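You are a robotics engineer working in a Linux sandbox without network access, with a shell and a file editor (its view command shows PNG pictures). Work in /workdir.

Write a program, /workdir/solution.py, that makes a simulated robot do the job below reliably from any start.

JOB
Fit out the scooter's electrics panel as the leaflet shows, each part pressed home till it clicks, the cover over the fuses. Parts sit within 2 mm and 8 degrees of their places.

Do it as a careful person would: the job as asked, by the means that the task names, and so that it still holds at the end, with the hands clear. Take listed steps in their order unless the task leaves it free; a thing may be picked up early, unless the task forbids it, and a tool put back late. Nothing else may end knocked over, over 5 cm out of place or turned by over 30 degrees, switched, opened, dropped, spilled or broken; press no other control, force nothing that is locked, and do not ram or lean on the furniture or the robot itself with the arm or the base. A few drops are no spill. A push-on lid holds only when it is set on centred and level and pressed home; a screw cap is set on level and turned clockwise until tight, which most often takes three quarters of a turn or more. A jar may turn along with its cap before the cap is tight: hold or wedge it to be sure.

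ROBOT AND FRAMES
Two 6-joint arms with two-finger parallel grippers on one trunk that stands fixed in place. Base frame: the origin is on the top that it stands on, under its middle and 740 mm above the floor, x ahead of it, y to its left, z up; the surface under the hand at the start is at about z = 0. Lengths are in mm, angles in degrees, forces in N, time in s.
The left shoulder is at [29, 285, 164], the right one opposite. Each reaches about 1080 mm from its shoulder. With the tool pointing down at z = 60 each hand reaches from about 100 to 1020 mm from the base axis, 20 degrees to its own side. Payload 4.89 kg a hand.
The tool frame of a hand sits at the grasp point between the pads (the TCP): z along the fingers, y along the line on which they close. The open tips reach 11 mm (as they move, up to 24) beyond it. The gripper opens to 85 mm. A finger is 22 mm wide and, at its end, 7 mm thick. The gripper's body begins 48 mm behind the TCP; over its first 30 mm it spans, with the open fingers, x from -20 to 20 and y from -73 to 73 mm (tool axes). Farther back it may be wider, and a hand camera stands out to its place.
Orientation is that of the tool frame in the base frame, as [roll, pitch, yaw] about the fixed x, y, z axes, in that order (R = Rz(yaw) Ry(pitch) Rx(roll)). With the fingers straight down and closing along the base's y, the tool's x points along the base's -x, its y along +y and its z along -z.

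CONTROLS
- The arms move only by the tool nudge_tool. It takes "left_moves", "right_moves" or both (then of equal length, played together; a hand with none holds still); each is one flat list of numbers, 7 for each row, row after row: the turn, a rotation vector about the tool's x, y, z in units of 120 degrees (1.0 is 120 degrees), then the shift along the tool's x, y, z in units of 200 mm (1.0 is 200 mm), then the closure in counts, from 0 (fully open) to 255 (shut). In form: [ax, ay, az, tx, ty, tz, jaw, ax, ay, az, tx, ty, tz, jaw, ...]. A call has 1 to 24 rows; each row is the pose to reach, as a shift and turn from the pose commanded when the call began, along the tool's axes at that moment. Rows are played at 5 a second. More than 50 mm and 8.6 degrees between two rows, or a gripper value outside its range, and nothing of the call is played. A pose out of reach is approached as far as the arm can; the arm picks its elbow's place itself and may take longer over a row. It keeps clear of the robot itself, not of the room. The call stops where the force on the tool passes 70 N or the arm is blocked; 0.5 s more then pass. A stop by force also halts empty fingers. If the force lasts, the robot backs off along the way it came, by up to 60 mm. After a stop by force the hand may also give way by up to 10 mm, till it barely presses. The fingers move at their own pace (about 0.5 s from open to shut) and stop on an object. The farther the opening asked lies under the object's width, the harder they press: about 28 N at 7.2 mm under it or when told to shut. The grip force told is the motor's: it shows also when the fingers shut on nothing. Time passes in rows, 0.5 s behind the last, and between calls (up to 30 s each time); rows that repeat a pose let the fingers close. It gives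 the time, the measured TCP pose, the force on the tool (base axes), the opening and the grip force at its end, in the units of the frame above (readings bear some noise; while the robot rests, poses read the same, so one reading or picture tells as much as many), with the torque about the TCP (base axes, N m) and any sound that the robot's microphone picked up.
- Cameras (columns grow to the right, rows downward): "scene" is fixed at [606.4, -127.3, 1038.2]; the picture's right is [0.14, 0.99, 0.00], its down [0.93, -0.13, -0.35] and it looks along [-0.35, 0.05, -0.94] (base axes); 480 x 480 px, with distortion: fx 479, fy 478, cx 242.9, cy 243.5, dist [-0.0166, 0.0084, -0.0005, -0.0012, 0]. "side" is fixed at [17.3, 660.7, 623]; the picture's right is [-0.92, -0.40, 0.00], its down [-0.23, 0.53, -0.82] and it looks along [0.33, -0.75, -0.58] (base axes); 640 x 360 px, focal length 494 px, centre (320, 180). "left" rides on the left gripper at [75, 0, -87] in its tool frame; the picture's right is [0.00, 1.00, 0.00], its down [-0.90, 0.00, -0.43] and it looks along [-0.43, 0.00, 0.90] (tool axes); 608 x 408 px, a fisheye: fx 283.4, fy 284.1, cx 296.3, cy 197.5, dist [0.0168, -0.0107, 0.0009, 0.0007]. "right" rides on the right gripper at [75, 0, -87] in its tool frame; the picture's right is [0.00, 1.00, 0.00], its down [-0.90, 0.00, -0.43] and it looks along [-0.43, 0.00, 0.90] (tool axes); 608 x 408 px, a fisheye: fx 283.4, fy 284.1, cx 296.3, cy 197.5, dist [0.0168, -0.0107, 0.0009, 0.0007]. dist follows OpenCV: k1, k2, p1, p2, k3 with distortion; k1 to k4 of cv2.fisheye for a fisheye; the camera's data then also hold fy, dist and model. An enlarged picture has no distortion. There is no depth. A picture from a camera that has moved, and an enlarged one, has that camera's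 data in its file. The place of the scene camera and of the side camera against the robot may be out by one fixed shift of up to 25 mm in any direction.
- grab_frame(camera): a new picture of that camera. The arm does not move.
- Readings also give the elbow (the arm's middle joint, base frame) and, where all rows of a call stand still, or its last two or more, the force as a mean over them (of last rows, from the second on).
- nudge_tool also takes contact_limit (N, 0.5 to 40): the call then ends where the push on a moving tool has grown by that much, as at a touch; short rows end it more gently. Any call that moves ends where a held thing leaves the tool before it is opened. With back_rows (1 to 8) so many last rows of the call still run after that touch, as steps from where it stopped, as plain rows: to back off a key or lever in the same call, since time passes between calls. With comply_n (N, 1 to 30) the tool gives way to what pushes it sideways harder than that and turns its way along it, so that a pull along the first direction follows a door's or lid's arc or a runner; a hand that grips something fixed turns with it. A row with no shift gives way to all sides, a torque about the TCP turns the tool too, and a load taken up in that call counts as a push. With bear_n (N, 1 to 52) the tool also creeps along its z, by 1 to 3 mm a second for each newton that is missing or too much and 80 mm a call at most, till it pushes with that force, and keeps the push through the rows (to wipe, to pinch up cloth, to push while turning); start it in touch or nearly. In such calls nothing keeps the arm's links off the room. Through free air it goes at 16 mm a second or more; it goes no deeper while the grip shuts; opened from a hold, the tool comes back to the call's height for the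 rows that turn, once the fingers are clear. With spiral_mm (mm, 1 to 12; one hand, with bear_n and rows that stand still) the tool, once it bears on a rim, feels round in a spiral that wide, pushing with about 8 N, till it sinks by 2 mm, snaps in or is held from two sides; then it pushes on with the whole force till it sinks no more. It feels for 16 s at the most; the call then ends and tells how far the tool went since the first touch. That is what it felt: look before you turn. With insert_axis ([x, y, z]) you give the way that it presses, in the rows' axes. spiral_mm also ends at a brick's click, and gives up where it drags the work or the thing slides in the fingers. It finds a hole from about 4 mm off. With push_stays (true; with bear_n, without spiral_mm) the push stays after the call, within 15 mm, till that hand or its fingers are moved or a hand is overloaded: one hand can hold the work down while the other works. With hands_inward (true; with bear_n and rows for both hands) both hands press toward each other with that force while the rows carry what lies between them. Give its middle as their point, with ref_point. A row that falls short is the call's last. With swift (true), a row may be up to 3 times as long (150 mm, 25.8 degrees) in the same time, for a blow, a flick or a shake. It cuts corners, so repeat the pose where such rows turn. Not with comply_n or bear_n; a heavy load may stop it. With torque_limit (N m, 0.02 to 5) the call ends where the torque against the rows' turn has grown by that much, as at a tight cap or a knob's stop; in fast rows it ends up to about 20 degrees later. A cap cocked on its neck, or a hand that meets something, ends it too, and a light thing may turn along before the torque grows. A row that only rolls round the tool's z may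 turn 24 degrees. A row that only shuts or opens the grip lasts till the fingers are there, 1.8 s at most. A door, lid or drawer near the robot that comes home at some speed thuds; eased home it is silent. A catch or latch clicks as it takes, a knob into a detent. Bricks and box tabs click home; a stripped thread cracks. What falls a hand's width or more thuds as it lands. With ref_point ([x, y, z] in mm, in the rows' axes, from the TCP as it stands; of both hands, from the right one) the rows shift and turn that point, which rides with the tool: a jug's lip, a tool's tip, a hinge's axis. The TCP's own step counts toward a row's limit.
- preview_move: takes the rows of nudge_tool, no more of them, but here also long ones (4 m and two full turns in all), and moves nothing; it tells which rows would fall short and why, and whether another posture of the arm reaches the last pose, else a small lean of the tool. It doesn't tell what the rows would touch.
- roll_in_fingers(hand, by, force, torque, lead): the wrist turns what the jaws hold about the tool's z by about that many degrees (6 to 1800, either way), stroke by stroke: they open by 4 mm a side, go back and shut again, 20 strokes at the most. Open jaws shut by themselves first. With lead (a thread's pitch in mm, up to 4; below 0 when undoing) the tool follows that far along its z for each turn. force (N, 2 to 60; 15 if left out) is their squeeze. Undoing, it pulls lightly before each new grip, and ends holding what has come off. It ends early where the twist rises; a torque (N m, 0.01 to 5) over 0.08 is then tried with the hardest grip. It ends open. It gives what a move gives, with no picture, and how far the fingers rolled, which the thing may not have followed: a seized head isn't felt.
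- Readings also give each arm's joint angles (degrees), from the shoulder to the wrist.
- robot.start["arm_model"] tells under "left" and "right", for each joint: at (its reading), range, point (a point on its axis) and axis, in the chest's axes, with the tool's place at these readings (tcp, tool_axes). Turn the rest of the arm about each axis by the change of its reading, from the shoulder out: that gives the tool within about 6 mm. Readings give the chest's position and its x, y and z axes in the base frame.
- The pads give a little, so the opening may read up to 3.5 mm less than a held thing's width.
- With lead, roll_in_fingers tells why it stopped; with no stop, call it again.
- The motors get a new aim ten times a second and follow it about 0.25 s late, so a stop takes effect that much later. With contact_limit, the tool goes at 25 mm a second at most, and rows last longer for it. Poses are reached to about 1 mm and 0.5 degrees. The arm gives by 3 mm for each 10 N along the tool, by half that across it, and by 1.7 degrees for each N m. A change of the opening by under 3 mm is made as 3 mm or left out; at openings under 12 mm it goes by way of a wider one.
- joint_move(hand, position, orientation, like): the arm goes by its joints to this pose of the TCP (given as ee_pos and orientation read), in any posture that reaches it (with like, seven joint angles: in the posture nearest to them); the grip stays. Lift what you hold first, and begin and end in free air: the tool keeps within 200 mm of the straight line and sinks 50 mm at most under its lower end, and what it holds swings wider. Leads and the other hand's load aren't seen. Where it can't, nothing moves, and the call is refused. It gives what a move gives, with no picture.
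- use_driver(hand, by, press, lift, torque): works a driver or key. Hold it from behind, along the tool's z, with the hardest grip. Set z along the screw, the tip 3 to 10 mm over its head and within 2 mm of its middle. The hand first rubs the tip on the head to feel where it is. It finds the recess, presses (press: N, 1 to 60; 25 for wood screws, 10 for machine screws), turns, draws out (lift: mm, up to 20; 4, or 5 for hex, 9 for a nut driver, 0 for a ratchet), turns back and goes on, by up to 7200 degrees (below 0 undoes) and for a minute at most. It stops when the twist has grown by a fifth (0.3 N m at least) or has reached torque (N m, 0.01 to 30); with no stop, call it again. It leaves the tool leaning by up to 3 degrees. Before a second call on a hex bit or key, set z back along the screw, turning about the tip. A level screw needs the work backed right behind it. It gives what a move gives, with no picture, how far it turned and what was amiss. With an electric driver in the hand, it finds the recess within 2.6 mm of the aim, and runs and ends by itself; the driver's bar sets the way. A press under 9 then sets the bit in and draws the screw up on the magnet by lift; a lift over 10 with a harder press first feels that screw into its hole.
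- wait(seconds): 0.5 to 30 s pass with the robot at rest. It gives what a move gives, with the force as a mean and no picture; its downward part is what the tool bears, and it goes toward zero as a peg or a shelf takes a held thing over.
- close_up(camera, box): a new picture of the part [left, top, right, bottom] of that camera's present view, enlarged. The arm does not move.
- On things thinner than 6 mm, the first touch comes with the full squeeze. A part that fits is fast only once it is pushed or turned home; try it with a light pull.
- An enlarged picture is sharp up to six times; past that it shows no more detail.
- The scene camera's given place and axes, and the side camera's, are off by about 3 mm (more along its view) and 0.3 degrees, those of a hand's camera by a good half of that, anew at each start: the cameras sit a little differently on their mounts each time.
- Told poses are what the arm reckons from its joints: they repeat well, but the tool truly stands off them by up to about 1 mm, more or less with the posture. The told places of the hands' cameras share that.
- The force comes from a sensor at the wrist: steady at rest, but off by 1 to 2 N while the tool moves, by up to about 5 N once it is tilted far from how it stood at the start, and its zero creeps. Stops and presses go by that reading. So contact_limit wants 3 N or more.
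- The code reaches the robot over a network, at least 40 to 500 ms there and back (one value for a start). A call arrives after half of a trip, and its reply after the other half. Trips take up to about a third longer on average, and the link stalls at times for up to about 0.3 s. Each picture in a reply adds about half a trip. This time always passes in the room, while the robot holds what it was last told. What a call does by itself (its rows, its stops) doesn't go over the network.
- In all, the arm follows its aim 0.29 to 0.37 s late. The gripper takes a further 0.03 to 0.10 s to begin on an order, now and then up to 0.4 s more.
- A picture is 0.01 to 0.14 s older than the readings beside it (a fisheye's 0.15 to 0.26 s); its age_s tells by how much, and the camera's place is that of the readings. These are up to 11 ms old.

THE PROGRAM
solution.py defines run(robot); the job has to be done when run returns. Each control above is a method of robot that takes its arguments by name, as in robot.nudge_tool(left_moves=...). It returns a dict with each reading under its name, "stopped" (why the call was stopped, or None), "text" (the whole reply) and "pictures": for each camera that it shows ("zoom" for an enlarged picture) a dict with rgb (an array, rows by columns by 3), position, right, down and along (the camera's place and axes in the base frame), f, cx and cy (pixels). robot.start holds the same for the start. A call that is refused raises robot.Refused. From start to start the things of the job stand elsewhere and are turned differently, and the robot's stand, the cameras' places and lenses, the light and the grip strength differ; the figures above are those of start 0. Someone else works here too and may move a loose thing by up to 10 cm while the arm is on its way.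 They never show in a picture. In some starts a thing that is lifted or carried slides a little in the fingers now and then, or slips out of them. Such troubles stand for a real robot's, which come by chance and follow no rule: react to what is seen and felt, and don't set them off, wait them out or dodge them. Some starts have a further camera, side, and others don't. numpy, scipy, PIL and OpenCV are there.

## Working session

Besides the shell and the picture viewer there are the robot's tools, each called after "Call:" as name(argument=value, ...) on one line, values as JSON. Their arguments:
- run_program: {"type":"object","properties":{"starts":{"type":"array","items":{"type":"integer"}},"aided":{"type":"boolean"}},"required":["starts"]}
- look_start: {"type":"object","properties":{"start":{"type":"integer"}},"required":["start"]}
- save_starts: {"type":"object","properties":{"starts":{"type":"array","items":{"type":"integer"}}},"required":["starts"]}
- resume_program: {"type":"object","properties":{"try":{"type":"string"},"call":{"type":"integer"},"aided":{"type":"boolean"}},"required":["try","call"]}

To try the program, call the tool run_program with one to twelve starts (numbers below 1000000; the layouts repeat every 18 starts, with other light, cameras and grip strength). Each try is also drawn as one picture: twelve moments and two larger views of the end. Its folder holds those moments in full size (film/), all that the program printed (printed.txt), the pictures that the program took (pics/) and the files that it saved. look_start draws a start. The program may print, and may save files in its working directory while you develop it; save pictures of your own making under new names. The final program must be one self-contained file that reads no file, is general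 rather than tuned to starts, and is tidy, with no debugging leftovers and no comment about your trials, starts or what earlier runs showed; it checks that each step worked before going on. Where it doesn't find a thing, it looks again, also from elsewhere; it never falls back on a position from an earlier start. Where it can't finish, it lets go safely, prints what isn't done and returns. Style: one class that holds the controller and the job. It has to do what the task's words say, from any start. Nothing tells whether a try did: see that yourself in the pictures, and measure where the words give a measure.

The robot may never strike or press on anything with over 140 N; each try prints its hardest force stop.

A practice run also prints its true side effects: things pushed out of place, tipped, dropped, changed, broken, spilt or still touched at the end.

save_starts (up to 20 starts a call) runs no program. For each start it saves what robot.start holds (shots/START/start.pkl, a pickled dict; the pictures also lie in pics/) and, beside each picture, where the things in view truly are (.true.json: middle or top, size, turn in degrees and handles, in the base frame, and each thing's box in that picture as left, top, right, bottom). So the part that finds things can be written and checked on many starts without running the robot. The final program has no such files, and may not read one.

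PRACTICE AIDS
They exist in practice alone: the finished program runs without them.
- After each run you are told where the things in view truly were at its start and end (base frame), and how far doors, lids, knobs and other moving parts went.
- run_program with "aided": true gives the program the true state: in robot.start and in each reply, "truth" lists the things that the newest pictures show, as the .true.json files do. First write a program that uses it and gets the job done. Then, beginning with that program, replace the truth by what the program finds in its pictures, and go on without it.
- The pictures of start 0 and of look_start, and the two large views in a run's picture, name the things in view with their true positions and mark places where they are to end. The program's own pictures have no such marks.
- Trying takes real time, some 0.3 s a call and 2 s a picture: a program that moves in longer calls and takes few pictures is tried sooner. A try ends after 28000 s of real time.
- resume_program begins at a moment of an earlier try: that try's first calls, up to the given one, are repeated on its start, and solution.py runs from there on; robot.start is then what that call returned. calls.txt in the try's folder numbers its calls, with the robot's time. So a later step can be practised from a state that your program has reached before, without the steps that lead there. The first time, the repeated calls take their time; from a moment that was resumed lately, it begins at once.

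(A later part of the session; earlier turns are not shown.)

```bash
cd /workdir && cat src/d_plan.py src/e_grasp.py
```

```text
# ---------------------------------------------------------------- charts: pictures laid onto the table's plane

# Per colour: the direction in which it lies from the table's in the plane of redness and blueness, the tolerance of
# that direction, and the least distance.
HUES = {"red": (6, 28, 0.42), "orange": (-50, 22, 0.42), "yellow": (-92, 19, 0.4), "green": (-150, 22, 0.3),
        "teal": (168, 18, 0.3), "blue": (122, 24, 0.42), "purple": (68, 24, 0.36), "brown": (-28, 42, 0.1)}
# Per neutral colour: the range of its brighter patches against the table, and the share of it that doesn't mirror it.
SHADES = {"black": (-9, -0.2, 0.9), "white": (0.15, 9, 0.85), "metal": (0.15, 9, 0.55), "grey": (-9, 9, 0.65)}
# On the panel and the fuse block a part's colour has to be this much stronger, since they are tinted themselves.
VIVID = 1.25
AROUND = unit(list(itertools.product((-1, 0, 1), repeat=3)))


def footprint(eye, points, height=0.0):
    """Where the rays from the eye through points reach a height."""
    points = np.asarray(points, float)
    return eye + (points - eye) * (eye[2] - height) / np.maximum(eye[2] - points[..., 2:], 10)


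def cells_of(chart, points):
    """The (column, row) of the cells that points hide from the chart's camera."""
    return (footprint(chart.eye, points) - chart.points[0, 0])[..., 1::-1] / chart.cell


def shadow(chart, obstacles, margin=0.0):
    """The cells that obstacles, grown by `margin`, hide from the chart's camera."""
    mask = np.zeros(chart.points.shape[:2], np.uint8)
    for pose, half, radius in obstacles:
        core = apply(pose, lattice(Record(half=half, centre=0), 60))
        points = (core[:, None] + AROUND * (radius + margin)).reshape(-1, 3)
        points = points[points[:, 2] < chart.eye[2] - 12]
        points[:, 2] = np.maximum(points[:, 2], 0)
        if len(points):
            cv2.fillConvexPoly(mask, cv2.convexHull(cells_of(chart, points).round().astype(np.int32)), 1)
    return mask > 0


def chart_of(view, obstacles, middle=(420, 0), half=(420, 800), cell=2.0):
    """Lays a view onto a piece of the table's plane: which cells it shows past the obstacles, and their tones."""
    spans = [np.arange(middle[k] - half[k], middle[k] + half[k], cell) for k in range(2)]
    chart = Record(eye=view.pose[:3, 3], cell=cell, points=np.stack(np.meshgrid(*spans, [0], indexing="ij"), -1)[:, :, 0])
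    pixels, rays = project(view, chart.points), unit(chart.points - chart.eye)
    chart.seen = in_picture(view, pixels) & (rays @ view.pose[:3, 2] > 0.5) & ~shadow(chart, [*view.blinds, *obstacles], 3)
    chart.steep = rays[..., 2] < -0.45
    chart.tones = tones_of(sample(blurred(view.rgb, max(0.8, 0.4 * cell * scale_at(view, [*middle[:2], 0]))), pixels) + 4)
    return chart


def table_tone(chart):
    """The tone of the bare table, which is the yellowest of the large surfaces."""
    tones = chart.tones[chart.seen & chart.steep]
    low, high = np.percentile(tones[:, 2], (5, 40))
    return np.median(tones[(tones[:, 2] >= low) & (tones[:, 2] <= high)], axis=0)


def colour_mask(chart, colour, vivid=1.0):
    """The cells of a colour. "table" is the bare table; black, white and all between count as one."""
    _, red, blue = (chart.tones - chart.table).transpose(2, 0, 1)
    if colour == "table":
        return chart.seen & (np.abs(red - 0.04) < 0.16) & (np.abs(blue) < 0.11)
    if colour in HUES:
        hue, width, least = HUES[colour]
        return chart.seen & (abs(wrapped(bearing([red, blue]) - hue)) < width) & (np.hypot(red, blue) > vivid * least)
    return chart.seen & (np.abs(red) < 0.2) & (blue < 0.36) & (blue - 0.4 * np.maximum(red, 0) > 0.085)


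def disc(chart, diameter):
    return cv2.getStructuringElement(cv2.MORPH_ELLIPSE, (int(diameter / chart.cell) | 1,) * 2)


def blobs(chart, mask, thinnest, least):
    """(middle, radius) of each patch that is `thinnest` across and `least` square millimetres large, largest first."""
    patches = cv2.morphologyEx(mask.astype(np.uint8), cv2.MORPH_CLOSE, np.ones((3, 3)))
    patches = cv2.morphologyEx(patches, cv2.MORPH_OPEN, disc(chart, thinnest))
    contours = cv2.findContours(patches, cv2.RETR_EXTERNAL, cv2.CHAIN_APPROX_NONE)[0]
    circles = [cv2.minEnclosingCircle(contour) for contour in sorted(contours, key=cv2.contourArea, reverse=True)
               if (cv2.contourArea(contour) + len(contour) / 2) * chart.cell ** 2 >= least]
    return [(chart.points[0, 0] + chart.cell * np.array([row, column, 0]), chart.cell * radius)
            for (column, row), radius in circles]


def cover_scores(charts, colour, inside, outside, poses):
    """For each pose, how well the points `inside` have a colour in the charts and those `outside` have not."""
    points = np.vstack([inside, outside])
    signs = np.concatenate([np.full(len(inside), 1 / len(inside)), np.full(len(outside), -1 / len(outside))])
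    moved = (points @ poses[:, :3, :3].transpose(0, 2, 1) + poses[:, None, :3, 3]).astype(np.float32)
    scores = np.zeros(len(poses))
    for chart in charts:
        votes = blurred((2 * colour_mask(chart, colour) - 1) * chart.seen, 2.5)
        scores += sample(np.pad(votes[1:-1, 1:-1], 1), cells_of(chart, moved)) @ signs
    return scores


def pose_grid(xs, ys, yaws):
    return np.array([shift(x, y) @ heading for heading in [turn("z", yaw) for yaw in yaws] for x in xs for y in ys])


def faces(charts, colour, frame, size, poses):
    """Yields the likely poses of a thing with a face of one colour, of `size` and in the x-y plane of `frame`."""
    corners = np.array([(x, y, 0) for x in np.linspace(-1, 1, 5) for y in np.linspace(-1, 1, 7)
                        if max(abs(x), abs(y)) == 1])
    half = np.array([*size, 0]) / 2
    inside, outside = apply(frame, corners * (half - 8)), apply(frame, corners * (half + 14))
    scores, steps = cover_scores(charts, colour, inside, outside, poses), np.arange(-12, 13, 3.0)
    for _ in range(6):
        pose = poses[scores.argmax()]
        near = pose @ pose_grid(steps, steps, range(-8, 9))
        yield near[cover_scores(charts, colour, inside, outside, near).argmax()]
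        scores[np.linalg.norm(poses[:, :3, 3] - pose[:3, 3], axis=1) < 45] = -np.inf


def fixture(views, solids, guesses, turns=(0,)):
    """The best fit of a large thing that stands near one of the guesses."""
    found = [fit([view], solids, pose, [8, 8, 0, 0, 0, 4], reach=4) for guess in guesses for view in views
             for pose in sweep([view], solids, [about(guess[:3, 3], turn("z", whole + fine)) @ guess for whole in turns
                                              for fine in range(-6, 7, 3)], 20, 2)[:2]]
    for result in found:
        result.score *= min(1.0, result.share / 0.7)
    return max(found, key=lambda result: result.score, default=Record(pose=None, score=0.0))


def table_edges(charts):
    """How far the bare table reaches ahead, to the left and to the right."""
    bare = sum(colour_mask(chart, "table").astype(float) for chart in charts)
    seen = sum(chart.seen.astype(float) for chart in charts)
    x, y = charts[0].points[..., 0], charts[0].points[..., 1]
    edges = []
    for along, band in ((x, np.abs(y) < 480), (y, np.abs(x - 370) < 180), (-y, np.abs(x - 370) < 180)):
        steps = np.maximum((along[band] - 400) // 6, 0).astype(int)
        shown, plain = np.bincount(steps, seen[band]), np.bincount(steps, bare[band])
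        good, bad = (shown > 40) & (plain > 0.5 * shown), (shown > 40) & (plain < 0.4 * shown)
        end = np.flatnonzero(bad[2:] & bad[1:-1] & bad[:-2]).min(initial=len(bad))
        edges.append(403.0 + 6 * np.flatnonzero(good[:end]).max(initial=0))
    return edges


# ---------------------------------------------------------------- recognising the parts


def middle_of(part, pose):
    return apply(pose, part.solids[0].centre)


def stances(part):
    """The ways in which a part can rest over the origin, with the period of each in yaw and how tall it stands."""
    ways = [(np.eye(4), 360 / part.ways), (turn("x", 180), 360 / part.ways), (turn("x", 90), 360)]
    found = []
    for tipped, period in ways + [(turn("y", 90), 360)] * (part.ways == 2):
        low, high = bounds(part.solids, tipped)
        x, y, _ = middle_of(part, tipped)
        tallness = (high - low)[2] / (high - low)[:2].min()
        found.append(Record(pose=shift(-x, -y, -low[2]) @ tipped, period=period, tallness=tallness))
    return found


def levelled(part, pose):
    """The frame in which a part is gripped: for a can on its side, the one with its y axis up."""
    if part.solids[0].round and abs(pose[2, 2]) < 0.5:
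        return pose @ turn("z", bearing(pose[2]) - 90)
    return pose


def lies_plainly(part, pose):
    """Tells whether a part rests on the table in one of its stances."""
    frame = levelled(part, pose)
    return bounds(hull_of(part), frame)[0][2] < 1 and np.abs(frame[2, :3]).max() > 0.999


def family_of(name):
    """The parts that share a part's colour; black, white and all between count as one."""
    def tint(part):
        return part.solids[0].colour in HUES and part.solids[0].colour
    return [other for other, part in PARTS.items() if tint(part) == tint(PARTS[name])]


def agreement(chart, part, pose):
    """Up to 1: how well the part's colour fills its outline and the bare table surrounds it."""
    body, plug, whole = (np.uint8(shadow(chart, [(pose @ place, half, 0) for place, half, _ in cores(solids)]))
                         for solids in (part.solids[:1], part.solids[1:2], part.solids))
    eye, bare = apply(inverse(pose), chart.eye), colour_mask(chart, "table")
    if eye[2] > SOCKET_DEPTH:
        plug[body > 0] = 0
    else:
        body[plug > 0] = 0
    inside, plug = ((cv2.erode(mask, disc(chart, 2.5)) > 0) & chart.seen for mask in (body, plug))
    ring = (cv2.dilate(whole, disc(chart, 9)) > cv2.dilate(whole, disc(chart, 3))) & chart.seen & ~chart.known
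    if not inside.any():
        return 0.0
    colour, light = part.solids[0].colour, chart.tones[..., 0] - chart.table[0]
    (darkest, lightest, plain), shade = SHADES.get(colour, (-9, 9, 1)), np.percentile(light[inside], 75)
    score = (min(colour_mask(chart, colour)[inside].mean() / plain, 1.0)
             - min(max(darkest - shade, shade - lightest, 0), 0.5) - 1.5 * (ring & ~bare).sum() / (ring.sum() + 30))
    if part.kind == "unit":
        score -= 0.5 * (plug & (light > -1) & (bare | (light > 0))).sum() / (plug.sum() + 15)
    if part.kind == "cover":
        letters = inside & (cv2.morphologyEx(light, cv2.MORPH_TOPHAT, disc(chart, 4.5)) > 0.4)
        place = inside & shadow(chart, placed(pose, [LETTERING])) & (eye[2] > 2 * LETTERING.centre[2])
        score += (0.3 * ((letters & place).sum() - (letters & ~place).sum()) / (letters.sum() + 20)
                  - 0.3 * max(place.sum() - 15 * (letters & place).sum(), 0) / (place.sum() + 40))
    return score


def by_lettering(view, part, pose):
    """Turns a can about its axis so that it is square with the word on its top, if that can be read."""
    body = part.solids[0]
    top, span = body.centre + [0, 0, body.half[2]], np.arange(-13, 13, 0.25)
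    if not body.round or unit(apply(inverse(pose), view.pose[:3, 3]) - top)[2] < 0.45:
        return pose
    spots = np.array([(x, y, 0) for x in span for y in span if np.hypot(x, y) < 12.8])
    light = sample(tones(view), project(view, apply(pose, top + spots)))[:, 0]
    ink = spots[light < np.median(light) - max(0.2, 0.5 * (np.median(light) - np.percentile(light, 4)))]
    if len(ink) < 0.03 * len(spots):
        return pose
    angles = np.arange(0, 180, 0.5)
    heights = [np.ptp(np.percentile(ink @ turn("z", angle)[:3, 1], (2, 98))) for angle in angles]
    return pose @ turn("z", wrapped(angles[np.argmin(heights)], 90)) if min(heights) < 0.45 * max(heights) else pose


def lookalikes(part, pose):
    """A pose, and for a part with fins those that are one fin off."""
    finned = len(part.solids) > 3 and abs(pose[2, 1]) < 0.5
    return [pose @ shift(y=FIN_PITCH * fins) for fins in ((0, -1, 1) if finned else (0,))]


def rested(view, chart, part, pose):
    """Fits a resting part; the score also counts the colours."""
    roll = 30 if part.solids[0].round and abs(pose[2, 2]) < 0.5 else 0
    found = [fit([view], part.solids, start, [5, 5, 0, roll, 0, 10], turn("z", bearing(pose[:3, 2])), reach=2)
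             for start in lookalikes(part, pose)]
    for result in found:
        result.edges, result.score = result.score, (result.score + agreement(chart, part, result.pose)) / 2
    return max(found, key=lambda result: result.score + result.edges)


def recognise(view, chart, part, point, radius):
    """The likeliest pose of a part that rests on the table within `radius` of the ray through `point`."""
    found = []
    for stance in stances(part):
        x, y, _ = footprint(chart.eye, point, middle_of(part, stance.pose)[2])
        rolls = (0, 30, 60) if part.solids[0].round and stance.period == 360 else (0,)
        poses = [shift(x, y) @ turn("z", yaw) @ stance.pose @ turn("z", roll) for roll in rolls
                 for yaw in np.arange(0, stance.period, min(9, 200 / part.solids[0].half.max()))]
        for pose in sweep([view], part.solids, poses, radius, max(1.3, radius / 12))[:3 + len(rolls)]:
            found.append(rested(view, chart, part, pose))
            found[-1].score -= 0.03 * max(0, stance.tallness - 1.5) + 0.04 * (pose[2, 2] < -0.5)
    return max(found, key=lambda result: result.score, default=Record(pose=None, score=0.0))


def attitudes(part):
    """Poses that cover all the ways in which a part may lie or lean, with its middle at the origin."""
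    ups = [up for up in itertools.product(range(-2, 3), repeat=3)
           if max(map(abs, up)) == 2 and 0 <= bearing(up) < 360 / part.ways - 1]
    leans = [pose_of(Rotation.align_vectors([0, 0, 1], up)[0].as_matrix()) for up in ups]
    return [turn("z", yaw) @ lean @ shift(*-part.solids[0].centre) for lean in leans for yaw in range(0, 360, 15)]


def stain(view, colour):
    """A view that shows nothing but where a colour is."""
    mask = colour_mask(Record(tones=tones_of(blurred(view.rgb, 1.5) + 4), table=view.table, seen=True), colour, VIVID)
    return Record(**{**vars(view), "tones": blurred(mask, 1)[..., None] * np.float32([1, 0, 0])})


def silhouette(view, obstacles):
    """A picture that is 1 where boxes show in a view and 0 elsewhere."""
    mask = np.zeros(view.rgb.shape[:2], np.uint8)
    for pose, half, _ in obstacles:
        cv2.fillConvexPoly(mask, cv2.convexHull(np.int32(project(view, apply(pose, CORNERS * (half + 0.5))))), 1)
    return mask


def coverage(stains, body, pose):
    """Up to 1: how well the colour fills what is to be seen of a body, and how little of it is left over."""
    points, filled, inside, total = apply(pose, lattice(Record(half=body.half - 1, centre=body.centre), 2)), [], 0, 1e-9
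    for view in stains:
        filled += [*sample(view.tones, project(view, points))[~hidden(points, view.pose[:3, 3], view.blinds, 1.5), 0]]
        inside, total = inside + (view.spare * silhouette(view, placed(pose, [body]))).sum(), total + view.spare.sum()
    return np.sum(filled) / (len(filled) + 1) * inside / total


def settled(part, pose, supports):
    """Lets a part sink or rise onto what bears it. One that is nearly level is taken as level."""
    up = max(levelled(part, pose)[:3, :3].T, key=lambda axis: abs(axis[2]))
    if abs(up[2]) > 0.99:
        pose = about(middle_of(part, pose), spin(np.degrees(np.cross(up * np.sign(up[2]), [0, 0, 1])))) @ pose
    heights, frame = np.arange(-5, 5, 0.25), levelled(part, pose)
    free = [box_gaps(shift(z=height) @ frame, part.solids, supports).min() > -0.2 for height in heights]
    return (shift(z=heights[np.argmax(free)]) @ pose, abs(heights[np.argmax(free)])) if any(free) else (pose, 5.0)


def pinpoint(views, part, point, decoys, supports):
    """The pose of a part that lies in any way near a point, from views that are taken from several sides.

    The things `decoys` have the part's colour too.
    """
    body, found = part.solids[0], []
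    stains = [stain(view, body.colour) for view in views if body.colour in HUES]
    if stains:
        spots, votes = point + offsets_within(36, 2, flat=False), 0
        for view in stains:
            view.spare = view.tones[..., 0] * (1 - silhouette(view, decoys))
            votes += sample(blurred(view.spare, 0.7 * body.half.mean() * scale_at(view, point)), project(view, spots))
        point = spots[votes.argmax()]
    poses, radius = [shift(*point) @ attitude for attitude in attitudes(part)], 0.6 * body.half.max() + 8 * (not stains)
    for pose in sweep(stains or views, [body] if stains else part.solids, poses, radius, radius / 3.5, flat=False)[:24]:
        for solids, pictures in [([body], stains)] * bool(stains) + [(part.solids, views)]:
            result = fit(pictures, solids, pose, [4, 4, 4, 12, 12, 12], reach=2 + body.half.max() / 10)
            pose = result.pose
        result.pose, fall = settled(part, pose, supports)
        result.edges = result.score
        result.score = (result.edges + coverage(stains, body, pose)) / 2 if stains else result.edges
        result.score -= 0.04 * max(fall - 1.5, 0) + 0.5 * max(0.6 - result.share, 0) * (not stains)
        found.append(result)
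    return max(found, key=lambda result: result.score)


# ---------------------------------------------------------------- ways to grip, to look and to move

ROW = (44.0, 7.4)
HOVER, SEAT_HOVER = 45.0, 32.0
REGRIP_COST, DEAD_END_COST, SHUNNED_COST = 2.0, 15.0, 6.0
# Where a part is offered to its socket, one try after the other: along the pads, across them, and a turn for cans.
TRIES = [(0, 0, 0), (0, 0, 4), (0, 0, -4), (1.4, 0, 0), (-1.4, 0, 0), (0, 1.2, 0), (0, -1.2, 0), (0, 0, 8), (0, 0, -8),
         (2.8, 0, 0), (-2.8, 0, 0), (1.4, 1.2, 0), (-1.4, -1.2, 0), (1.4, -1.2, 0), (-1.4, 1.2, 0), (4.2, 0, 0),
         (-4.2, 0, 0)]
# Places round the panel by which a part may be carried.
BYPASS = [(x, y, z) for x in (-135, 135) for y in (-215, -90, 0, 50, 100, 215) for z in (62, 95)]
STRAIGHT_DOWN = np.array([[0.0, 0, -1]])
OTHER = {"left": "right", "right": "left"}
PARK = {hand: shift(310, side * 300, 470) @ DOWN for hand, side in SIDE.items()}


@functools.cache
def grasps_of(name):
    """The ways to grip a part: the tool's pose in the part's frame, the width between the pads, and a cost."""
    part = PARTS[name]
    body, (bottom, top) = part.solids[0], bounds(part.solids)
    low, thin = body.centre - body.half, part.kind == "fuse"
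    corners, inset = np.array(list(itertools.product(*zip(low, top)))), 0.7 if thin else 2.0
    pad = np.float32([(-11, 0), (11, 0), (11, -PAD_LENGTH), (-11, -PAD_LENGTH)])
    grasps = []
    for closing, angle in itertools.product(range(2 if thin else 3), range(0, 360, 15)):
        width, y = (top - bottom)[closing], np.eye(3)[closing]
        z = apply(spin(y * angle), np.eye(3)[closing - 1])
        x = np.cross(y, z)
        # The tips go past the middle, but stop short of the faces on which the part may rest.
        tip, overhang = (low + top) / 2 + 12 * z, PAD_WIDTH / 2 * np.abs(x)
        tip = np.where(z < -0.45, np.maximum(tip, low + inset + overhang - [0, 0, 0.2 * thin]), tip)
        tip = np.where(z > 0.45, np.minimum(tip, top - inset - overhang), tip)
        tip[closing] = (bottom + top)[closing] / 2
        if thin:
            offsets = [(np.array([0, 0, up]) - back * z, abs(up) / 16 + back / 3)
                       for up in (0, 4, -4, 8, -8) for back in (0, 1.2, 3.5)]
        else:
            offsets = [(side * max(8.0, 0.7 * body.half @ np.abs(x)) * x, 1.2 * abs(side)) for side in (0, 1, -1)]
        for offset, extra in offsets + [(-9 * z, 0)]:
            tips = pose_of(np.array([x, y, z]).T, tip + offset)
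            face = cv2.convexHull(np.float32(apply(inverse(tips), corners)[:, ::2]))
            area = cv2.intersectConvexConvex(face, pad)[0]
            if width < 62 and area > (11.5 if thin else 130) and face[..., 1].min() > -46:
                cost = 1.2 * max(0, 1 - area / (40 if thin else 400)) + extra + 0.8 * (closing == 2)
                grasps += [Record(pose=tips @ turn("z", flip) @ shift(z=-tip_reach(width)), width=width, cost=cost)
                           for flip in (0, 180)]
    return sorted(grasps, key=lambda grasp: grasp.cost)


def from_above(tool, width):
    """Tells whether the hand comes from above, with pads that stay over the table when they shut on `width`."""
    tips = itertools.product((-PAD_WIDTH / 2, PAD_WIDTH / 2), (-width / 2, width / 2), [tip_reach(width)])
    return tool[2, 2] < -0.45 and apply(tool, list(tips))[:, 2].min() > 0.2


def overreach(hand, point):
    """The cost of working on the other hand's side."""
    return (max(0, -SIDE[hand] * point[1]) / 150) ** 2


def ways_of(part):
    """The turns that leave a part's shape as it is."""
    return [turn("z", 360 * k / part.ways) for k in range(part.ways)]


def seats_of(part):
    return [shift(*part.seat, PANEL_TOP) @ way for way in ways_of(part)]


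def camera_pose(eye, yaw, tilt):
    """The tool's pose that puts its camera at `eye`."""
    return shift(*eye) @ turn("z", yaw) @ turn("y", tilt) @ DOWN @ shift(*-CAMERA)


STATIONS = [(hand, camera_pose((360, side * y, 420), -90 * side, tilt))
            for hand, side in SIDE.items() for y, tilt in ((340, 26), (130, 10))]


def joint_path(arm, start, end):
    """(joints, tool pose) at steps that are short enough for one row each."""
    count = 1
    while True:
        steps = [(joints, arm_frames(arm, joints)[3]) for joints in np.linspace(start, end, count + 1)]
        worst = max(np.max(np.divide(apart(a[1], b[1]), ROW)) for a, b in zip(steps, steps[1:]))
        if worst <= 1:
            return steps[1:]
        count = max(count + 1, int(count * worst))


def posture_holds(arm, joints):
    """Tells whether the arm, sent to the tool pose of these joint angles, takes these very angles."""
    taken = arm_joints(arm, arm_frames(arm, joints)[3], spare=1.0)
    return taken is not None and np.abs(taken - joints).max() < 0.1 and abs(joints[4] - 90) < 78


def stopovers(arm, first, last, poses, strays):
    """Joint angles at which a way may bend: at `poses`, back from and above its ends, and at `strays` chance places."""
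    poses = poses + [shift(z=up) @ arm_frames(arm, end)[3] @ shift(z=-back)
                     for end in (first, last) for back in (0, 90) for up in (0, 40, 80, 140, 220, 320) if back or up]
    stops = [joints for joints in (arm_joints(arm, pose) for pose in poses) if joints is not None]
    chance = np.random.default_rng(strays)
    for share in np.clip(chance.uniform(-0.3, 1.3, strays), 0, 1):
        stops.append(first + share * (last - first) + chance.normal(0, 25, 6) * chance.uniform(0.2, 1))
    return [joints for joints in stops if posture_holds(arm, joints)]


def shortest_way(stops, weights, passable, patience=400):
    """The shortest chain of stops from the first to the second, or None. Only the legs that it needs are tried."""
    lengths = (np.linalg.norm((stops[:, None] - stops) * [1, 1, 1, 0.6, 0.6, 0.4], axis=2) + 8) * weights
    passable = functools.cache(passable)
    for _ in range(patience):
        before, chain = dijkstra(lengths, indices=1, return_predecessors=True)[1], [0]
        while chain[-1] != 1:
            if before[chain[-1]] < 0:
                return None
            chain.append(before[chain[-1]])
        barred = next((leg for leg in itertools.pairwise(chain) if not passable(*leg)), None)
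        if barred is None:
            return stops[chain]
        lengths[barred] = lengths[barred[::-1]] = np.inf
    return None


def share_over(points, things, margin):
    """For each two points, how much of the line between them runs over the things or within `margin` of them."""
    lines = np.linspace(points[:, None], points[None], 12) * [1, 1, 0] + [0, 0, 10]
    gaps = ball_gaps(np.pad(lines.reshape(-1, 3), ((0, 0), (0, 1))), stacked(things))
    return (gaps.min(axis=0) < margin).reshape(lines.shape[:3]).mean(axis=0)


def fingertip_poses(part, pose):
    """(cost, pose) of the ways to set the shut finger tips on top of a part, the best first."""
    points = apply(levelled(part, pose), lattice(hull_of(part)[0], 1.5))
    crown, found = points[points[:, 2] > points[:, 2].max() - 1], []
    middle = np.array([*crown.mean(axis=0)[:2], crown[:, 2].max()])
    for yaw, tilt, offset in itertools.product(range(0, 360, 15), (0, -25, 25, -50, 50), offsets_within(15, 5)):
        face = shift(*middle) @ turn("z", yaw) @ shift(*offset)
        under = (np.abs(apply(inverse(face), crown)[:, :2]) < [2 if tilt else PAD_WIDTH / 2 - 1, PAD_THICKNESS - 1])
        if under.all(axis=1).sum() >= min(3, len(crown)):
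            tool = face @ turn("y", tilt) @ DOWN @ shift(np.sign(tilt) * PAD_WIDTH / 2, 0, -tip_reach(0))
            found.append((abs(tilt) / 25 + np.linalg.norm(offset) / (4 if tilt else 8), tool))
    return sorted(found, key=lambda option: option[0])
```

```bash
cd /workdir && cat debug.py exp3.py lg.sh dev.py; cat src/b_camera.py src/c_fit.py
```

```text
# ================= development logging (not part of the final program)
import os, pickle, re, time, traceback
np.set_printoptions(precision=2, suppress=True, linewidth=200, legacy='1.25')
LOG = open('log.txt', 'w'); COUNT = [0, 0]; JOB = [None]
def log(*a): _print('[%d %.0f]' % (COUNT[1], JOB[0].now['t']), re.sub(r'array|\s+(?=[\s\]])|(?<=\[)\s+', '', ' '.join(map(str, a))) if a[0] != 'CRASH' else a[1], file=LOG, flush=True)
def tilt_of(T): return round(np.degrees(np.arccos(min(1, -T[2, 2]))))
def snap(v, items, tag):
    im = v.rgb[..., ::-1].copy()
    for solids, pose, bl in items:
        if pose is not None:
            for p in outline(v, solids, pose, bl).pixels: cv2.circle(im, tuple(np.round(p * 16).astype(int)), 14, (0, 255, 0), -1, cv2.LINE_AA, 4)
    cv2.imwrite('d%03d_%s.jpg' % (COUNT[1], tag.replace(' ', '_')), im)
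def keep(s): pickle.dump({k: v for k, v in vars(s).items() if k not in ('robot', 'last', 'lenses', 'now')} | {'now': {k: v for k, v in s.now.items() if k != 'pictures'}}, open('s%03d.pkl' % COUNT[1], 'wb'))
def wrap(name):
    def deco(f):
        old = getattr(PanelJob, name); setattr(PanelJob, name, lambda s, *a, **k: f(s, lambda *b, **c: old(s, *b, **c), *a, **k))
    return deco
@wrap('call')
def _(s, old, control, **k):
    JOB[0] = s; COUNT[1] += 1; r = old(control, **k)
    extra = [l for l in r['text'].split('\n') if not l.startswith(('left', 'right', 't:', 'chest'))]
    if control == 'preview_move' or r.get('stopped') or any('heard' in l for l in extra): log('  reply', r.get('stopped'), [l for l in extra if 'heard' in l or not r.get('stopped')])
    if getattr(s, 'verbose', 0) and control == 'nudge_tool':
        h = 'left' if 'left_moves' in k else 'right'; log('    ', np.array(r[h + '_ee_pos']), 'F', np.array(r[h + '_wrist_force']), 'op', r[h + '_opening'])
    return r
@wrap('view')
def _(s, old, hand, p):
    v = s.last = old(hand, p); v.tool = s.tool(hand); v.hand = hand; v.opening = s.opening(hand)
    pickle.dump(Record(**{**vars(v), 'rgb': cv2.imencode('.png', v.rgb)[1]}), open('v%03d.pkl' % COUNT[1], 'wb')); return v
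@wrap('calibrate')
def _(s, old, hand): old(hand); log('mount', hand, s.mounts[hand])
@wrap('survey')
def _(s, old):
    old(); log('SURVEY panel', s.panel[:3, 3], round(bearing(s.panel[:3, 0]), 2), 'block', s.block[:2, 3], 'leaf', s.tall_things[0][0][:3, 3], 'edges', np.array(s.edges), 'missing', [n for n in PARTS if n not in s.loose])
_recognise = recognise; SEEN = []
def recognise(view, chart, part, *a, **k):
    r = _recognise(view, chart, part, *a, **k); SEEN.append(([n for n, p in PARTS.items() if p is part][0], r)); return r
_fit = fit; FITS = [None]
def fit(*a, **k): FITS[0] = _fit(*a, **k); return FITS[0]
@wrap('identify')
def _(s, old, hand, names, point, radius, *a):
    SEEN.clear(); ok = old(hand, names, point, radius, *a); R = sorted(SEEN, key=lambda x: -x[1].score); n, r = R[0]
    log('identify', ok, point[:2].round(), round(radius), [(m, round(x.score, 2)) for m, x in R[:2]], r.pose is not None and (r.pose[:3, 3].round(1), r.pose[2, 2].round(1), round(r.share, 2)))
    snap(s.last, [(PARTS[n].solids, r.pose, ())], 'id ' + n); return ok
@wrap('advance')
def _(s, old, name): keep(s); old(name)
@wrap('inspect')
def _(s, old, name):
    P = s.loose[name].pose; old(name); log('inspected', name, np.array(apart(P, s.loose[name].pose)))
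@wrap('find')
def _(s, old, name): log('FIND', name); old(name)
@wrap('route')
def _(s, old, hand, goal):
    t = time.process_time(); r = old(hand, goal); t = time.process_time() - t
    if t > 2: log('slow route %.1fs' % t, len(r))
    return r
@wrap('plan_pick')
def _(s, old, name):
    t = time.process_time(); p = old(name)
    log('PLAN', name, p and (p.hand, 'direct' if p.direct else 'relay', 'tilt', tilt_of(p.tool), 'camera', 'top' if p.tool[2, 0] > 0 else 'low', 'w', float(p.grasp.width), 'slack', p.slack, round(p.total, 1)), '%.1fs' % (time.process_time() - t)); return p
@wrap('track')
def _(s, old, hand, name):
    P = s.loose[name].pose
    try: old(hand, name)
    except Setback:
        log('track FAILED'); snap(s.last, [(PARTS[name].solids, P, ())], 'gone ' + name); raise
    r = s.loose[name]; log('track', r.pose[:3, 3], 'moved', np.array(apart(P, r.pose)), 'score %.2f edges %.2f' % (r.score, getattr(r, 'edges', -1)), 'up', r.pose[2, :3]); snap(s.last, [(PARTS[name].solids, r.pose, ())], 'at ' + name)
@wrap('set_jaws')
def _(s, old, hand, o):
    old(hand, o)
    if o == 0: log('shut', s.opening(hand), s.now[hand + '_grip_force'], 'F', np.array(s.now[hand + '_wrist_force']))
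@wrap('measure_hold')
def _(s, old, *a, **k):
    H = s.hold.pose; ok = old(*a, **k); c = PARTS[s.hold.name].solids[0].centre
    r = _fit([s.last], PARTS[s.hold.name].solids, s.tool(s.hold.hand) @ s.hold.pose, [0] * 6, reach=1)
    log('hold', apply(s.hold.pose, c) - apply(H, c), rotation_vector(s.hold.pose @ inverse(H)), 'score %.2f share %.2f' % (r.score, r.share), 'tilt', tilt_of(s.tool(s.hold.hand)), 'camera', 'top' if s.tool(s.hold.hand)[2, 0] > 0 else 'low')
    snap(s.last, [(PARTS[s.hold.name].solids, s.tool(s.hold.hand) @ s.hold.pose, ())], 'hold ' + s.hold.name); return ok
@wrap('measure_panel')
def _(s, old):
    P = old(); log('panel off', P[:3, 3] - s.panel[:3, 3], round(bearing(P[:3, 0]), 2))
    snap(s.last, [(PARTS[s.hold.name].solids, s.tool(s.hold.hand) @ s.hold.pose, ()), (PANEL, P, ())], 'panel ' + s.hold.name)
    return P
@wrap('seen_in_seat')
def _(s, old, hand, name):
    r = old(hand, name); f = FITS[0]; log('SEAT', name, r, 'score %.2f share %.2f' % (f.score, f.share), 'off', (inverse(s.panel @ s.fitted[name]) @ f.pose)[:3, 3])
    snap(s.last, [(PARTS[name].solids, f.pose, ())], 'seat ' + name); return r
@wrap('press')
def _(s, old, hand, goal, *a, **k):
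    log('press to', goal[:3, 3], 'F', np.array(s.now[hand + '_wrist_force'])); s.verbose = 1
    try: r = old(hand, goal, *a, **k)
    finally: s.verbose = 0
    log('PRESSED', s.hold and s.hold.name, r); return r
@wrap('drag')
def _(s, old, name):
    log('DRAG', name, s.loose[name].pose[:3, 3]); s.verbose = 1
    try: old(name)
    finally: s.verbose = 0
@wrap('lay_down')
def _(s, old, *a):
    n = s.hold.name; old(*a); log('laid', n, s.loose[n].pose[:3, 3] if n in s.loose else None)
_pinpoint = pinpoint
def pinpoint(views, part, point, *a):
    t = time.process_time(); r = _pinpoint(views, part, point, *a); s = JOB[0]; name = [n for n, p in PARTS.items() if p is part][0]
    tr = [x for x in s.now.get('truth', []) if x.get('name') == name]; lo, hi = bounds(part.solids); mid = apply(r.pose, (lo + hi) / 2)
    log('PINPOINT', name, 'asked', point.round(), 'at', mid.round(1), 'panel', apply(inverse(s.panel), mid).round(), 'up', r.pose[2, :3], 'score %.2f edges %.2f share %.2f' % (r.score, r.edges, r.share), tr and ('TRUE', tr[0]['centre'], tr[0]['tilt']), '%.0fs' % (time.process_time() - t))
    for k, v in enumerate(views): snap(v, [(part.solids, r.pose, ())], 'pin%d %s' % (k, name))
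    pickle.dump(dict(views=[Record(**{**{k: x for k, x in vars(v).items() if k != 'tones'}, 'rgb': cv2.imencode('.png', v.rgb)[1]}) for v in views], name=name, point=point, args=a, truth=tr), open('p%03d.pkl' % COUNT[1], 'wb')); keep(s)
    return r
@wrap('push_home')
def _(s, old, name, seat): log('PUSH HOME', name); r = old(name, seat); log('home', r); return r
@wrap('plan_drag')
def _(s, old, name):
    p = old(name); log('drag plan', p and (p[0], 'tilt', tilt_of(p[1]), 'way', p[2])); return p
_print = print
def print(*a, **k):
    log('!!', *a); _print(*a, **k)
_run = run
def run(robot):
    try: _run(robot)
    except Exception: log('CRASH', traceback.format_exc()); _print('CRASH', traceback.format_exc()[-600:])
    log('END cpu %.0f' % time.process_time())

# harness: lets parts fall on and beside the panel
_insert = PanelJob.insert; DROPS = {}
def insert(s, seat):
    name = s.hold.name
    if not DROPS:
        rng = DROPS['rng'] = np.random.default_rng(int(abs(s.panel[1, 3]) * 1000)); names = list(PARTS)
        DROPS['todo'] = list(rng.choice(names[:6] + names[-1:], 2, replace=False)) + list(rng.choice(names[6:11], 3, replace=False))
    rng = DROPS['rng']
    if name not in DROPS['todo']: return _insert(s, seat)
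    DROPS['todo'].remove(name); hand, room, u = s.hold.hand, s.room(travelling=True), rng.uniform()
    goal = s.panel @ seat.pose @ inverse(s.hold.pose); x, y = PARTS[name].seat
    p = (x + rng.uniform(-45, 20), y + rng.uniform(-25, 25), 60) if u < 0.7 else (rng.uniform(-80, 80), rng.uniform(-130, 130), 80)
    T = shift(*apply(s.panel, p) - (s.panel @ seat.pose)[:3, 3]) @ goal
    for _ in range(6):
        if s.crowding(hand, T, finger_sweep(s.hold.width, 13), room) < np.inf and box_gaps(T @ s.hold.pose, hull_of(PARTS[name]), room[hand]).min() > 3: break
        T = shift(z=12) @ T
    s.travel(hand, T); log('DROP', name, np.round(p))
    s.hold = None; s.set_jaws(hand, s.opening(hand) + 10); s.leads[name] = s.tool(hand)[:3, 3]
    raise Setback('dropped on purpose')
PanelJob.insert = insert
#!/bin/bash
# lg.sh run from to : log lines with call numbers in [from,to]
sed 's/np.float64//g; s/array//g' runs/$1/log.txt | awk -v a=${2:-0} -v b=${3:-99999} '{n=substr($1,2)+0} /^\[/ && n>=a && n<=b' | cut -c1-${W:-150}
import pickle,glob,time,sys,json
open('/tmp/all.py','w').write(''.join(open(f).read() for f in sorted(glob.glob('/workdir/src/[a-h]_*.py')))); exec(compile(open('/tmp/all.py').read(),'/tmp/all.py','exec'))
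from mont import mont
np.set_printoptions(precision=2,suppress=True,linewidth=170)
def shots(path): return pickle.load(open(path+'/shots.pkl','rb'))
def bgr(a): return np.ascontiguousarray(a[...,::-1])
def old_blinds(tool,opening):
    return placed(tool,finger_solids(opening)+[box((40,130,45),-93),box((75,75,60),-150)])
def prep(v):
    if not hasattr(v,'blinds'): v.blinds=hand_blinds(v.tool,v.opening)
    return v
def draw(v,solids,pose,blinds=(),im=None,col=(0,255,0),crop=None,size=300):
    im=bgr(v.rgb).copy() if im is None else im
    e=outline(v,solids,pose,blinds)
    if crop:
        c=project(v,apply(pose,solids[0].centre)); r=crop*scale_at(v,pose[:3,3]); k=size/2/r
        M=np.array([[k,0,size/2-k*c[0]],[0,k,size/2-k*c[1]]]); im=cv2.warpAffine(im,M,(size,size),flags=cv2.INTER_CUBIC); px=e.pixels*k+M[:,2]
    else: px=e.pixels
    for p,w in zip(px,e.weights): cv2.circle(im,tuple(np.round(p*16).astype(int)),14,col if w>.9 else (255,255,0),-1,cv2.LINE_AA,4)
    return im
RUNS={int(p.split('start')[1]):p for p in glob.glob('/workdir/runs/00[67]_start*')}
def vw(run,n):
    v=pickle.load(open('/workdir/runs/%s/v%03d.pkl'%(run,n),'rb')); v.rgb=cv2.imdecode(v.rgb,1); return v
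def gam(im,g=0.6): return np.uint8(255*(im/255.)**g)
def job(run,n):
    J=PanelJob.__new__(PanelJob); vars(J).update(pickle.load(open('/workdir/runs/%s/s%03d.pkl'%(run,n),'rb'))); return J


# ---------------------------------------------------------------- pictures

MOUNT = pose_of(np.array([[0, 1, 0], [-0.90257, 0, -0.43054], [-0.43054, 0, 0.90257]]).T, CAMERA)


def view_of(picture):
    """A picture with its camera's pose (x right, y down, z ahead) and lens."""
    axes = np.array([picture["right"], picture["down"], picture["along"]], float).T
    return Record(rgb=picture["rgb"], pose=pose_of(Rotation.from_matrix(axes).as_matrix(), picture["position"]),
                  focal=np.array([picture["f"], picture.get("fy", picture["f"])]),
                  centre=np.array([picture["cx"], picture["cy"]]),
                  fisheye=picture["dist"] if picture.get("model") == "fisheye" else None, blinds=[])


def project(view, points):
    """Where points show in a view, in pixel indices."""
    local = (np.asarray(points, float) - view.pose[:3, 3]) @ view.pose[:3, :3]
    if view.fisheye is None:
        plane = local[..., :2] / np.maximum(local[..., 2:], 1e-6)
    else:
        aside = np.linalg.norm(local[..., :2], axis=-1, keepdims=True) + 1e-9
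        angle = np.arctan2(aside, local[..., 2:])
        bent = angle * (1 + sum(k * np.minimum(angle, 1.3) ** (2 * i + 2) for i, k in enumerate(view.fisheye)))
        plane = local[..., :2] / aside * bent
    return plane * view.focal + view.centre - 0.5


def sample(image, pixels):
    """Interpolated values of an image at an array of pixel positions."""
    flat = np.asarray(pixels, np.float32).reshape(-1, 2)
    padded = np.zeros((-(-len(flat) // 512) * 512 or 512, 2), np.float32)
    padded[:len(flat)] = flat
    values = cv2.remap(image, padded.reshape(-1, 512, 2), None, cv2.INTER_LINEAR, borderMode=cv2.BORDER_REPLICATE)
    return values.reshape(len(padded), -1)[:len(flat)].reshape(np.shape(pixels)[:-1] + image.shape[2:])


def in_picture(view, pixels, border=3):
    height, width = view.rgb.shape[:2]
    return ((pixels >= border) & (pixels < [width - border, height - border])).all(axis=-1)


# ---------------------------------------------------------------- fitting models to pictures


def edges_of(solid):
    """Rows of: a point on an edge's core line, its direction, and the normals of the two faces that meet there."""
    if not hasattr(solid, "edges"):
        core, axes, rows = solid.half - solid.radius, np.eye(3), []
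        if solid.round:
            for angle, up in itertools.product(np.arange(0, 360, 9.0), (-axes[2], axes[2])):
                out, along = turn("z", angle)[:3, :2].T
                rows.append((out * core[0] + up * core[2], along, out, up))
        else:
            for k, a, b in itertools.product(range(3), (-1, 1), (-1, 1)):
                first, second = a * axes[k - 1], b * axes[k - 2]
                count = int(3.5 * np.sqrt(core[k])) if core[k] > 0.5 else 0
                for share in (np.arange(count) * 2 + 1 - count) / max(count, 1):
                    rows.append(((first + second + share * axes[k]) * core, axes[k], first, second))
        solid.edges = np.array(rows)
    return solid.edges


def pad_lines(opening):
    """A solid that is nothing but the sharp edges of the two pads, as the hand's camera sees them."""
    tip, x, rows = tip_reach(opening), PAD_WIDTH / 2 - 0.15, []
    back = tip - PAD_LENGTH + 0.3
    for side in (-1, 1):
        inner, outer = side * opening / 2, side * (opening / 2 + PAD_THICKNESS)
        lines = [((a, y, back), (a, y, tip - 5)) for a, y in ((x, inner), (x, outer), (-x, inner))]
        lines += [((x, inner, z), (x, outer, z)) for z in (back, tip - 3.4)] + [((-6, inner, tip), (6, inner, tip))]
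        for start, end in np.array(lines):
            rows += [(point, unit(end - start), (0, 0, -1), (0, 0, 1)) for point in np.linspace(start, end, 12)[1:-1]]
    solid = box((0, 0, 0))
    solid.edges = np.array(rows)
    return solid


def hidden(points, eye, obstacles, margin=0.0):
    """Tells which points have an obstacle, grown by `margin`, between them and the eye."""
    if not obstacles:
        return np.zeros(len(points), bool)
    stack = stacked(obstacles)
    half = (stack.half + stack.radius[:, None] + margin)[:, None]
    start = (points[None] - stack.poses[:, None, :3, 3]) @ stack.poses[:, :3, :3]
    way = (eye - points) @ stack.poses[:, :3, :3] + 1e-9
    near, far = (-np.sign(way) * half - start) / way, (np.sign(way) * half - start) / way
    return (np.maximum(near.max(axis=2), 0) < np.minimum(far.min(axis=2), 1)).any(axis=0)


def cores(solids):
    """Obstacles that lie just inside the solids."""
    obstacles = []
    for solid in solids:
        half = solid.half - 0.3 * solid.radius - 0.1
        if solid.round:
            obstacles += [(shift(*solid.centre) @ turn("z", angle), half * [0.97, 0.24, 1], 0.0)
                          for angle in np.arange(0, 180, 22.5)]
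        elif half.min() > 0 and not solid.hollow:
            obstacles.append((shift(*solid.centre), half, 0.0))
    return obstacles


def outline(view, solids, pose, blinds=()):
    """The visible edges of a thing: points, their pixels, normals in the picture and weights."""
    eye, pieces = apply(inverse(pose), view.pose[:3, 3]), []
    for solid in solids:
        rows = edges_of(solid)
        if solid.round:
            towards = eye - solid.centre
            aside = np.degrees(np.arccos(min(1.0, solid.half[0] / np.hypot(*towards[:2]))))
            core = solid.half - solid.radius
            frames = [turn("z", bearing(towards) + side * aside)[:3, :3] @ np.diag([1, -side, 1]) for side in (-1, 1)]
            flanks = [(f @ [core[0], 0, z], f[:, 2], f @ [0.7, 0.7, 0], f @ [0.7, -0.7, 0])
                      for f in frames for z in np.linspace(-core[2], core[2], 16)]
            rows = np.concatenate([rows, np.array(flanks)])
        points, along, first, second = rows[:, 0] + solid.centre, rows[:, 1], rows[:, 2], rows[:, 3]
        rays = unit(eye - points)
        facing = np.array([(rays * first).sum(axis=1), (rays * second).sum(axis=1)])
        rim = facing.min(axis=0) <= 0
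        across = unit(np.cross(along, rays))
        across *= np.copysign(1, (across * (first + second)).sum(axis=1, keepdims=True))
        points = points + solid.radius * np.where(rim[:, None], across, unit(first + second))
        weights = np.where(rim, 1.0, 0.5 * np.clip(facing.min(axis=0) * 4, 0, 1))
        pieces.append(np.column_stack([points, along, across, weights])[facing.max(axis=0) > 0])
    rows = np.vstack(pieces)
    rows = rows[~hidden(rows[:, :3], eye, cores(solids))]
    points, along, across = apply(pose, rows[:, :3]), rows[:, 3:6] @ pose[:3, :3].T, rows[:, 6:9] @ pose[:3, :3].T
    pixels = project(view, points)
    step = project(view, points + along) - pixels
    normals = unit(step[:, ::-1] * [1, -1])
    normals *= np.sign(((project(view, points + across) - pixels) * normals).sum(axis=1, keepdims=True))
    keep = in_picture(view, pixels) & ~hidden(points, view.pose[:3, 3], [*view.blinds, *blinds], 1.5)
    return Record(points=points[keep], pixels=pixels[keep], normals=normals[keep], weights=rows[keep, 9],
                  share=keep.mean() if len(keep) else 0.0)


def blurred(image, pixels):
    return cv2.GaussianBlur(image.astype(np.float32), (0, 0), pixels)


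def tones_of(rgb):
    """A picture as logarithms of brightness, redness and blueness, in which shadows change only the first."""
    red, green, blue = np.log(rgb).transpose(2, 0, 1)
    return np.dstack([(red + green + blue) / 3, red - green, blue - green])


def tones(view):
    if not hasattr(view, "tones"):
        view.tones = tones_of(blurred(view.rgb, 0.8) + 12)
    return view.tones


def scale_at(view, point):
    """Pixels to the millimetre."""
    return view.focal[0] / np.linalg.norm(np.asarray(point) - view.pose[:3, 3])


def edge_peaks(view, edges, reach):
    """Offsets (pixels) and strengths of the picture's edges within `reach` pixels across each model edge."""
    offsets = np.arange(-int(reach) - 3, int(reach) + 4.0)
    along = edges.normals[:, ::-1] * [1, -1]
    spots = (edges.pixels[:, None, None] + offsets[:, None, None] * edges.normals[:, None, None]
             + np.array([-2.0, 0, 2])[:, None] * along[:, None, None])
    profile = sample(tones(view), spots).mean(axis=2)
    contrast = np.linalg.norm((profile[:, 3:-1] - profile[:, 1:-3]) * [1, 1.5, 1.5], axis=2)
    # An edge is placed by plain brightness, since logarithms would pull it toward its dark side.
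    slope = np.linalg.norm((profile[:, 2:] - profile[:, :-2]) * [1, 1.5, 1.5], axis=2) * np.exp(profile[:, 1:-1, 0])
    before, here, after = slope[:, :-2], slope[:, 1:-1], slope[:, 2:]
    fine = 0.5 * (before - after) / np.minimum(before - 2 * here + after, -1e-6)
    strength = np.where((here > before) & (here >= after), contrast ** 2 / (contrast ** 2 + 0.06 ** 2), 0)
    return offsets[2:-2] + np.clip(fine, -0.5, 0.5), strength


def edge_clues(view, edges, axes, reach):
    """For each edge point: its place, its weight, how it moves in the picture along `axes`, and the picture's edges."""
    slide = [((project(view, edges.points + axis) - edges.pixels) * edges.normals).sum(axis=1) for axis in axes.T]
    return edges.points, edges.weights, np.transpose(slide), *edge_peaks(view, edges, reach)


def fit(views, solids, pose, spread, axes=DOWN, blinds=(), reach=3.0):
    """Moves a thing till its edges lie on those in the pictures, from up to `reach` off.

    `spread` tells how far it may shift along and turn about `axes`. Gives the pose, a score from 0 to 1 and the share
    of the edges that is in view.
    """
    pivot, axes, spread = apply(pose, solids[0].centre), axes[:3, :3], np.array(spread, float) + 1e-4
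    scale, moved = np.mean([scale_at(view, pivot) for view in views]), np.zeros(6)
    finest = max(1.0, 0.25 * scale)
    for width in np.geomspace(max(0.6 * reach * scale, finest), finest, 4):
        outlines = [outline(view, solids, pose, blinds) for view in views]
        clues = [edge_clues(view, edges, axes, 2.5 * width) for view, edges in zip(views, outlines)]
        points, weights, slide, offsets, strength = (np.concatenate(column) for column in zip(*clues))
        if len(points) < 12:
            return Record(pose=pose, score=0.0, share=0.0)
        effect, step = np.hstack([slide, np.radians(np.cross((points - pivot) @ axes, slide))]), np.zeros(6)
        for _ in range(6):
            pull = strength * np.exp(-0.5 * ((offsets - (effect @ step)[:, None]) / width) ** 2)
            total = pull.sum(axis=1) + 1e-9
            weighted = effect.T * weights * total / (total + 0.3) / (2 * width) ** 2
            step = np.linalg.solve(weighted @ effect + np.diag(spread ** -2.0),
                                   weighted @ ((pull * offsets).sum(axis=1) / total) - moved / spread ** 2)
        moved += step
        pose = shift(*axes @ step[:3]) @ about(pivot, spin(axes @ step[3:])) @ pose
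        pivot = pivot + axes @ step[:3]
    return Record(pose=pose, score=np.average(pull.max(axis=1), weights=weights + 1e-9),
                  share=np.mean([edges.share for edges in outlines]))


def edge_field(view, blur):
    """Blurred edge strength by direction: the picture's saturated structure tensor (xx, xy, yy)."""
    slopes = [cv2.Sobel(tones(view), cv2.CV_32F, *order) * np.float32([0.25, 0.37, 0.37]) for order in ((1, 0), (0, 1))]
    field = np.dstack([(slopes[i] * slopes[j]).sum(axis=2) for i, j in ((0, 0), (0, 1), (1, 1))])
    return blurred(field / (field[..., :1] + field[..., 2:] + 0.12 ** 2), blur)


def offsets_within(radius, step, flat=True):
    """A grid of shifts in a level disc, or in a ball."""
    span = np.arange(-(radius // step), radius // step + 1) * step
    grid = np.array(list(itertools.product(span, span, [0] if flat else span)))
    return grid[np.linalg.norm(grid, axis=1) <= radius]


def sweep(views, solids, poses, radius, step, blinds=(), flat=True):
    """Shifts each pose by up to `radius`; gives the best place of each, the likeliest first."""
    middle, shifts = apply(poses[0], solids[0].centre), offsets_within(radius, step, flat)
    scores, weights = np.zeros((len(poses), len(shifts))), np.zeros((len(poses), 1))
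    for view in views:
        field = edge_field(view, max(0.7, 0.55 * step * scale_at(view, middle)))
        slides = project(view, middle + shifts) - project(view, middle)
        for k, pose in enumerate(poses):
            edges = outline(view, solids, pose, blinds)
            x, y = edges.normals.T
            across = np.column_stack([x * x - 0.4 * y * y, 2.8 * x * y, y * y - 0.4 * x * x]) * edges.weights[:, None]
            scores[k] += np.einsum("spk,pk->s", sample(field, edges.pixels + slides[:, None]), across)
            weights[k] += edges.weights.sum()
    scores /= np.maximum(weights, 12)
    return [shift(*shifts[scores[k].argmax()]) @ poses[k] for k in np.argsort(-scores.max(axis=1))]
```

```bash
cd /workdir && ls runs/019_start208 | head -30; ls runs/019_start208 | wc -l; grep -n -i "flasher\|lamp" runs/019_start208/log.txt | cut -c1-200 | head -100
```

```text
calls.txt
d016_id_voltage_regulator.jpg
d017_id_flasher_relay.jpg
d018_id_starter_relay.jpg
d019_id_ignition_unit.jpg
d020_id_green_fuse.jpg
d021_id_yellow_fuse.jpg
d022_id_blue_fuse.jpg
d023_id_red_fuse.jpg
d024_id_orange_fuse.jpg
d030_id_fuse_cover.jpg
d031_id_diode_pack.jpg
d032_id_lamp_relay.jpg
d034_id_starter_relay.jpg
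d036_at_starter_relay.jpg
d044_hold_starter_relay.jpg
d047_hold_starter_relay.jpg
d048_panel_starter_relay.jpg
d057_seat_starter_relay.jpg
d059_id_lamp_relay.jpg
d061_at_lamp_relay.jpg
d069_hold_lamp_relay.jpg
d072_hold_lamp_relay.jpg
d073_panel_lamp_relay.jpg
d084_seat_lamp_relay.jpg
d088_id_flasher_relay.jpg
d090_at_flasher_relay.jpg
d098_hold_flasher_relay.jpg
d110_pin0_flasher_relay.jpg
d110_pin1_flasher_relay.jpg
367
4:[17 23] identify True [172. -75.] 21 [('flasher relay', 0.8), ('voltage regulator', 0.37)] (([174.3, -60.3, 15.9]), -0.0, 1.0)
13:[31 55] identify True [118. 249.] 15 [('diode pack', 0.86), ('flasher relay', 0.55)] (([119.4, 231. , 8.]), 0.0, 1.0)
14:[32 55] identify True [468. 281.] 22 [('lamp relay', 0.75)] (([477. , 258.3, 14.]), 0.0, 1.0)
33:[59 110] identify True [463. 276.] 24 [('lamp relay', 0.82)] (([478.1, 258.4, 14.]), 0.0, 1.0)
34:[59 110] inspected lamp relay [1.17 0.57]
35:[59 110] PLAN lamp relay ('left', 'direct', 'tilt', 30, 'camera', 'low', 'w', 28.0, 'slack', 13, 1.0) 0.5s
48:[81 147] PRESSED lamp relay True
49:[84 150] SEAT lamp relay True score 0.82 share 1.00 off [0.79 -0.24 -1.6]
50:[88 162] identify True [185. -82.] 26 [('flasher relay', 0.85), ('diode pack', 0.48)] (([174.4, -59.4, 15.]), -0.0, 1.0)
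51:[88 162] inspected flasher relay [1.24 86.83]
52:[88 162] PLAN flasher relay ('right', 'direct', 'tilt', 30, 'camera', 'low', 'w', 30.0, 'slack', 13, 1.0) 0.5s
56:[99 187] DROP flasher relay [ 5. -79. 80.]
57:[100 189] !! flasher relay: dropped on purpose
58:[100 189] FIND flasher relay
59:[110 210] PINPOINT flasher relay asked [409. 39. 50.] at [413.1 22.1 42.] panel [53. -7. 42.] up [0.45 0.31 0.84] score 0.11 edges 0.25 share 0.94 ('TRUE', [217.0, -16.0, 15.0], 90) 4s
60:[113 216] identify True [206. -24.] 20 [('flasher relay', 0.77), ('diode pack', 0.47)] (([196.7, -18.6, 15.7]), -0.0, 1.0)
61:[115 222] identify True [221. -16.] 26 [('flasher relay', 0.78), ('diode pack', 0.52)] (([196.4, -18.8, 15.]), 0.0, 1.0)
62:[115 222] inspected flasher relay [0.79 4.14]
63:[115 222] PLAN flasher relay ('right', 'direct', 'tilt', 30, 'camera', 'low', 'w', 30.0, 'slack', 13, 1.0) 0.7s
76:[140 280] PRESSED flasher relay True
77:[143 284] SEAT flasher relay True score 0.81 share 1.00 off [0.18 -0.67 -0.96]
```

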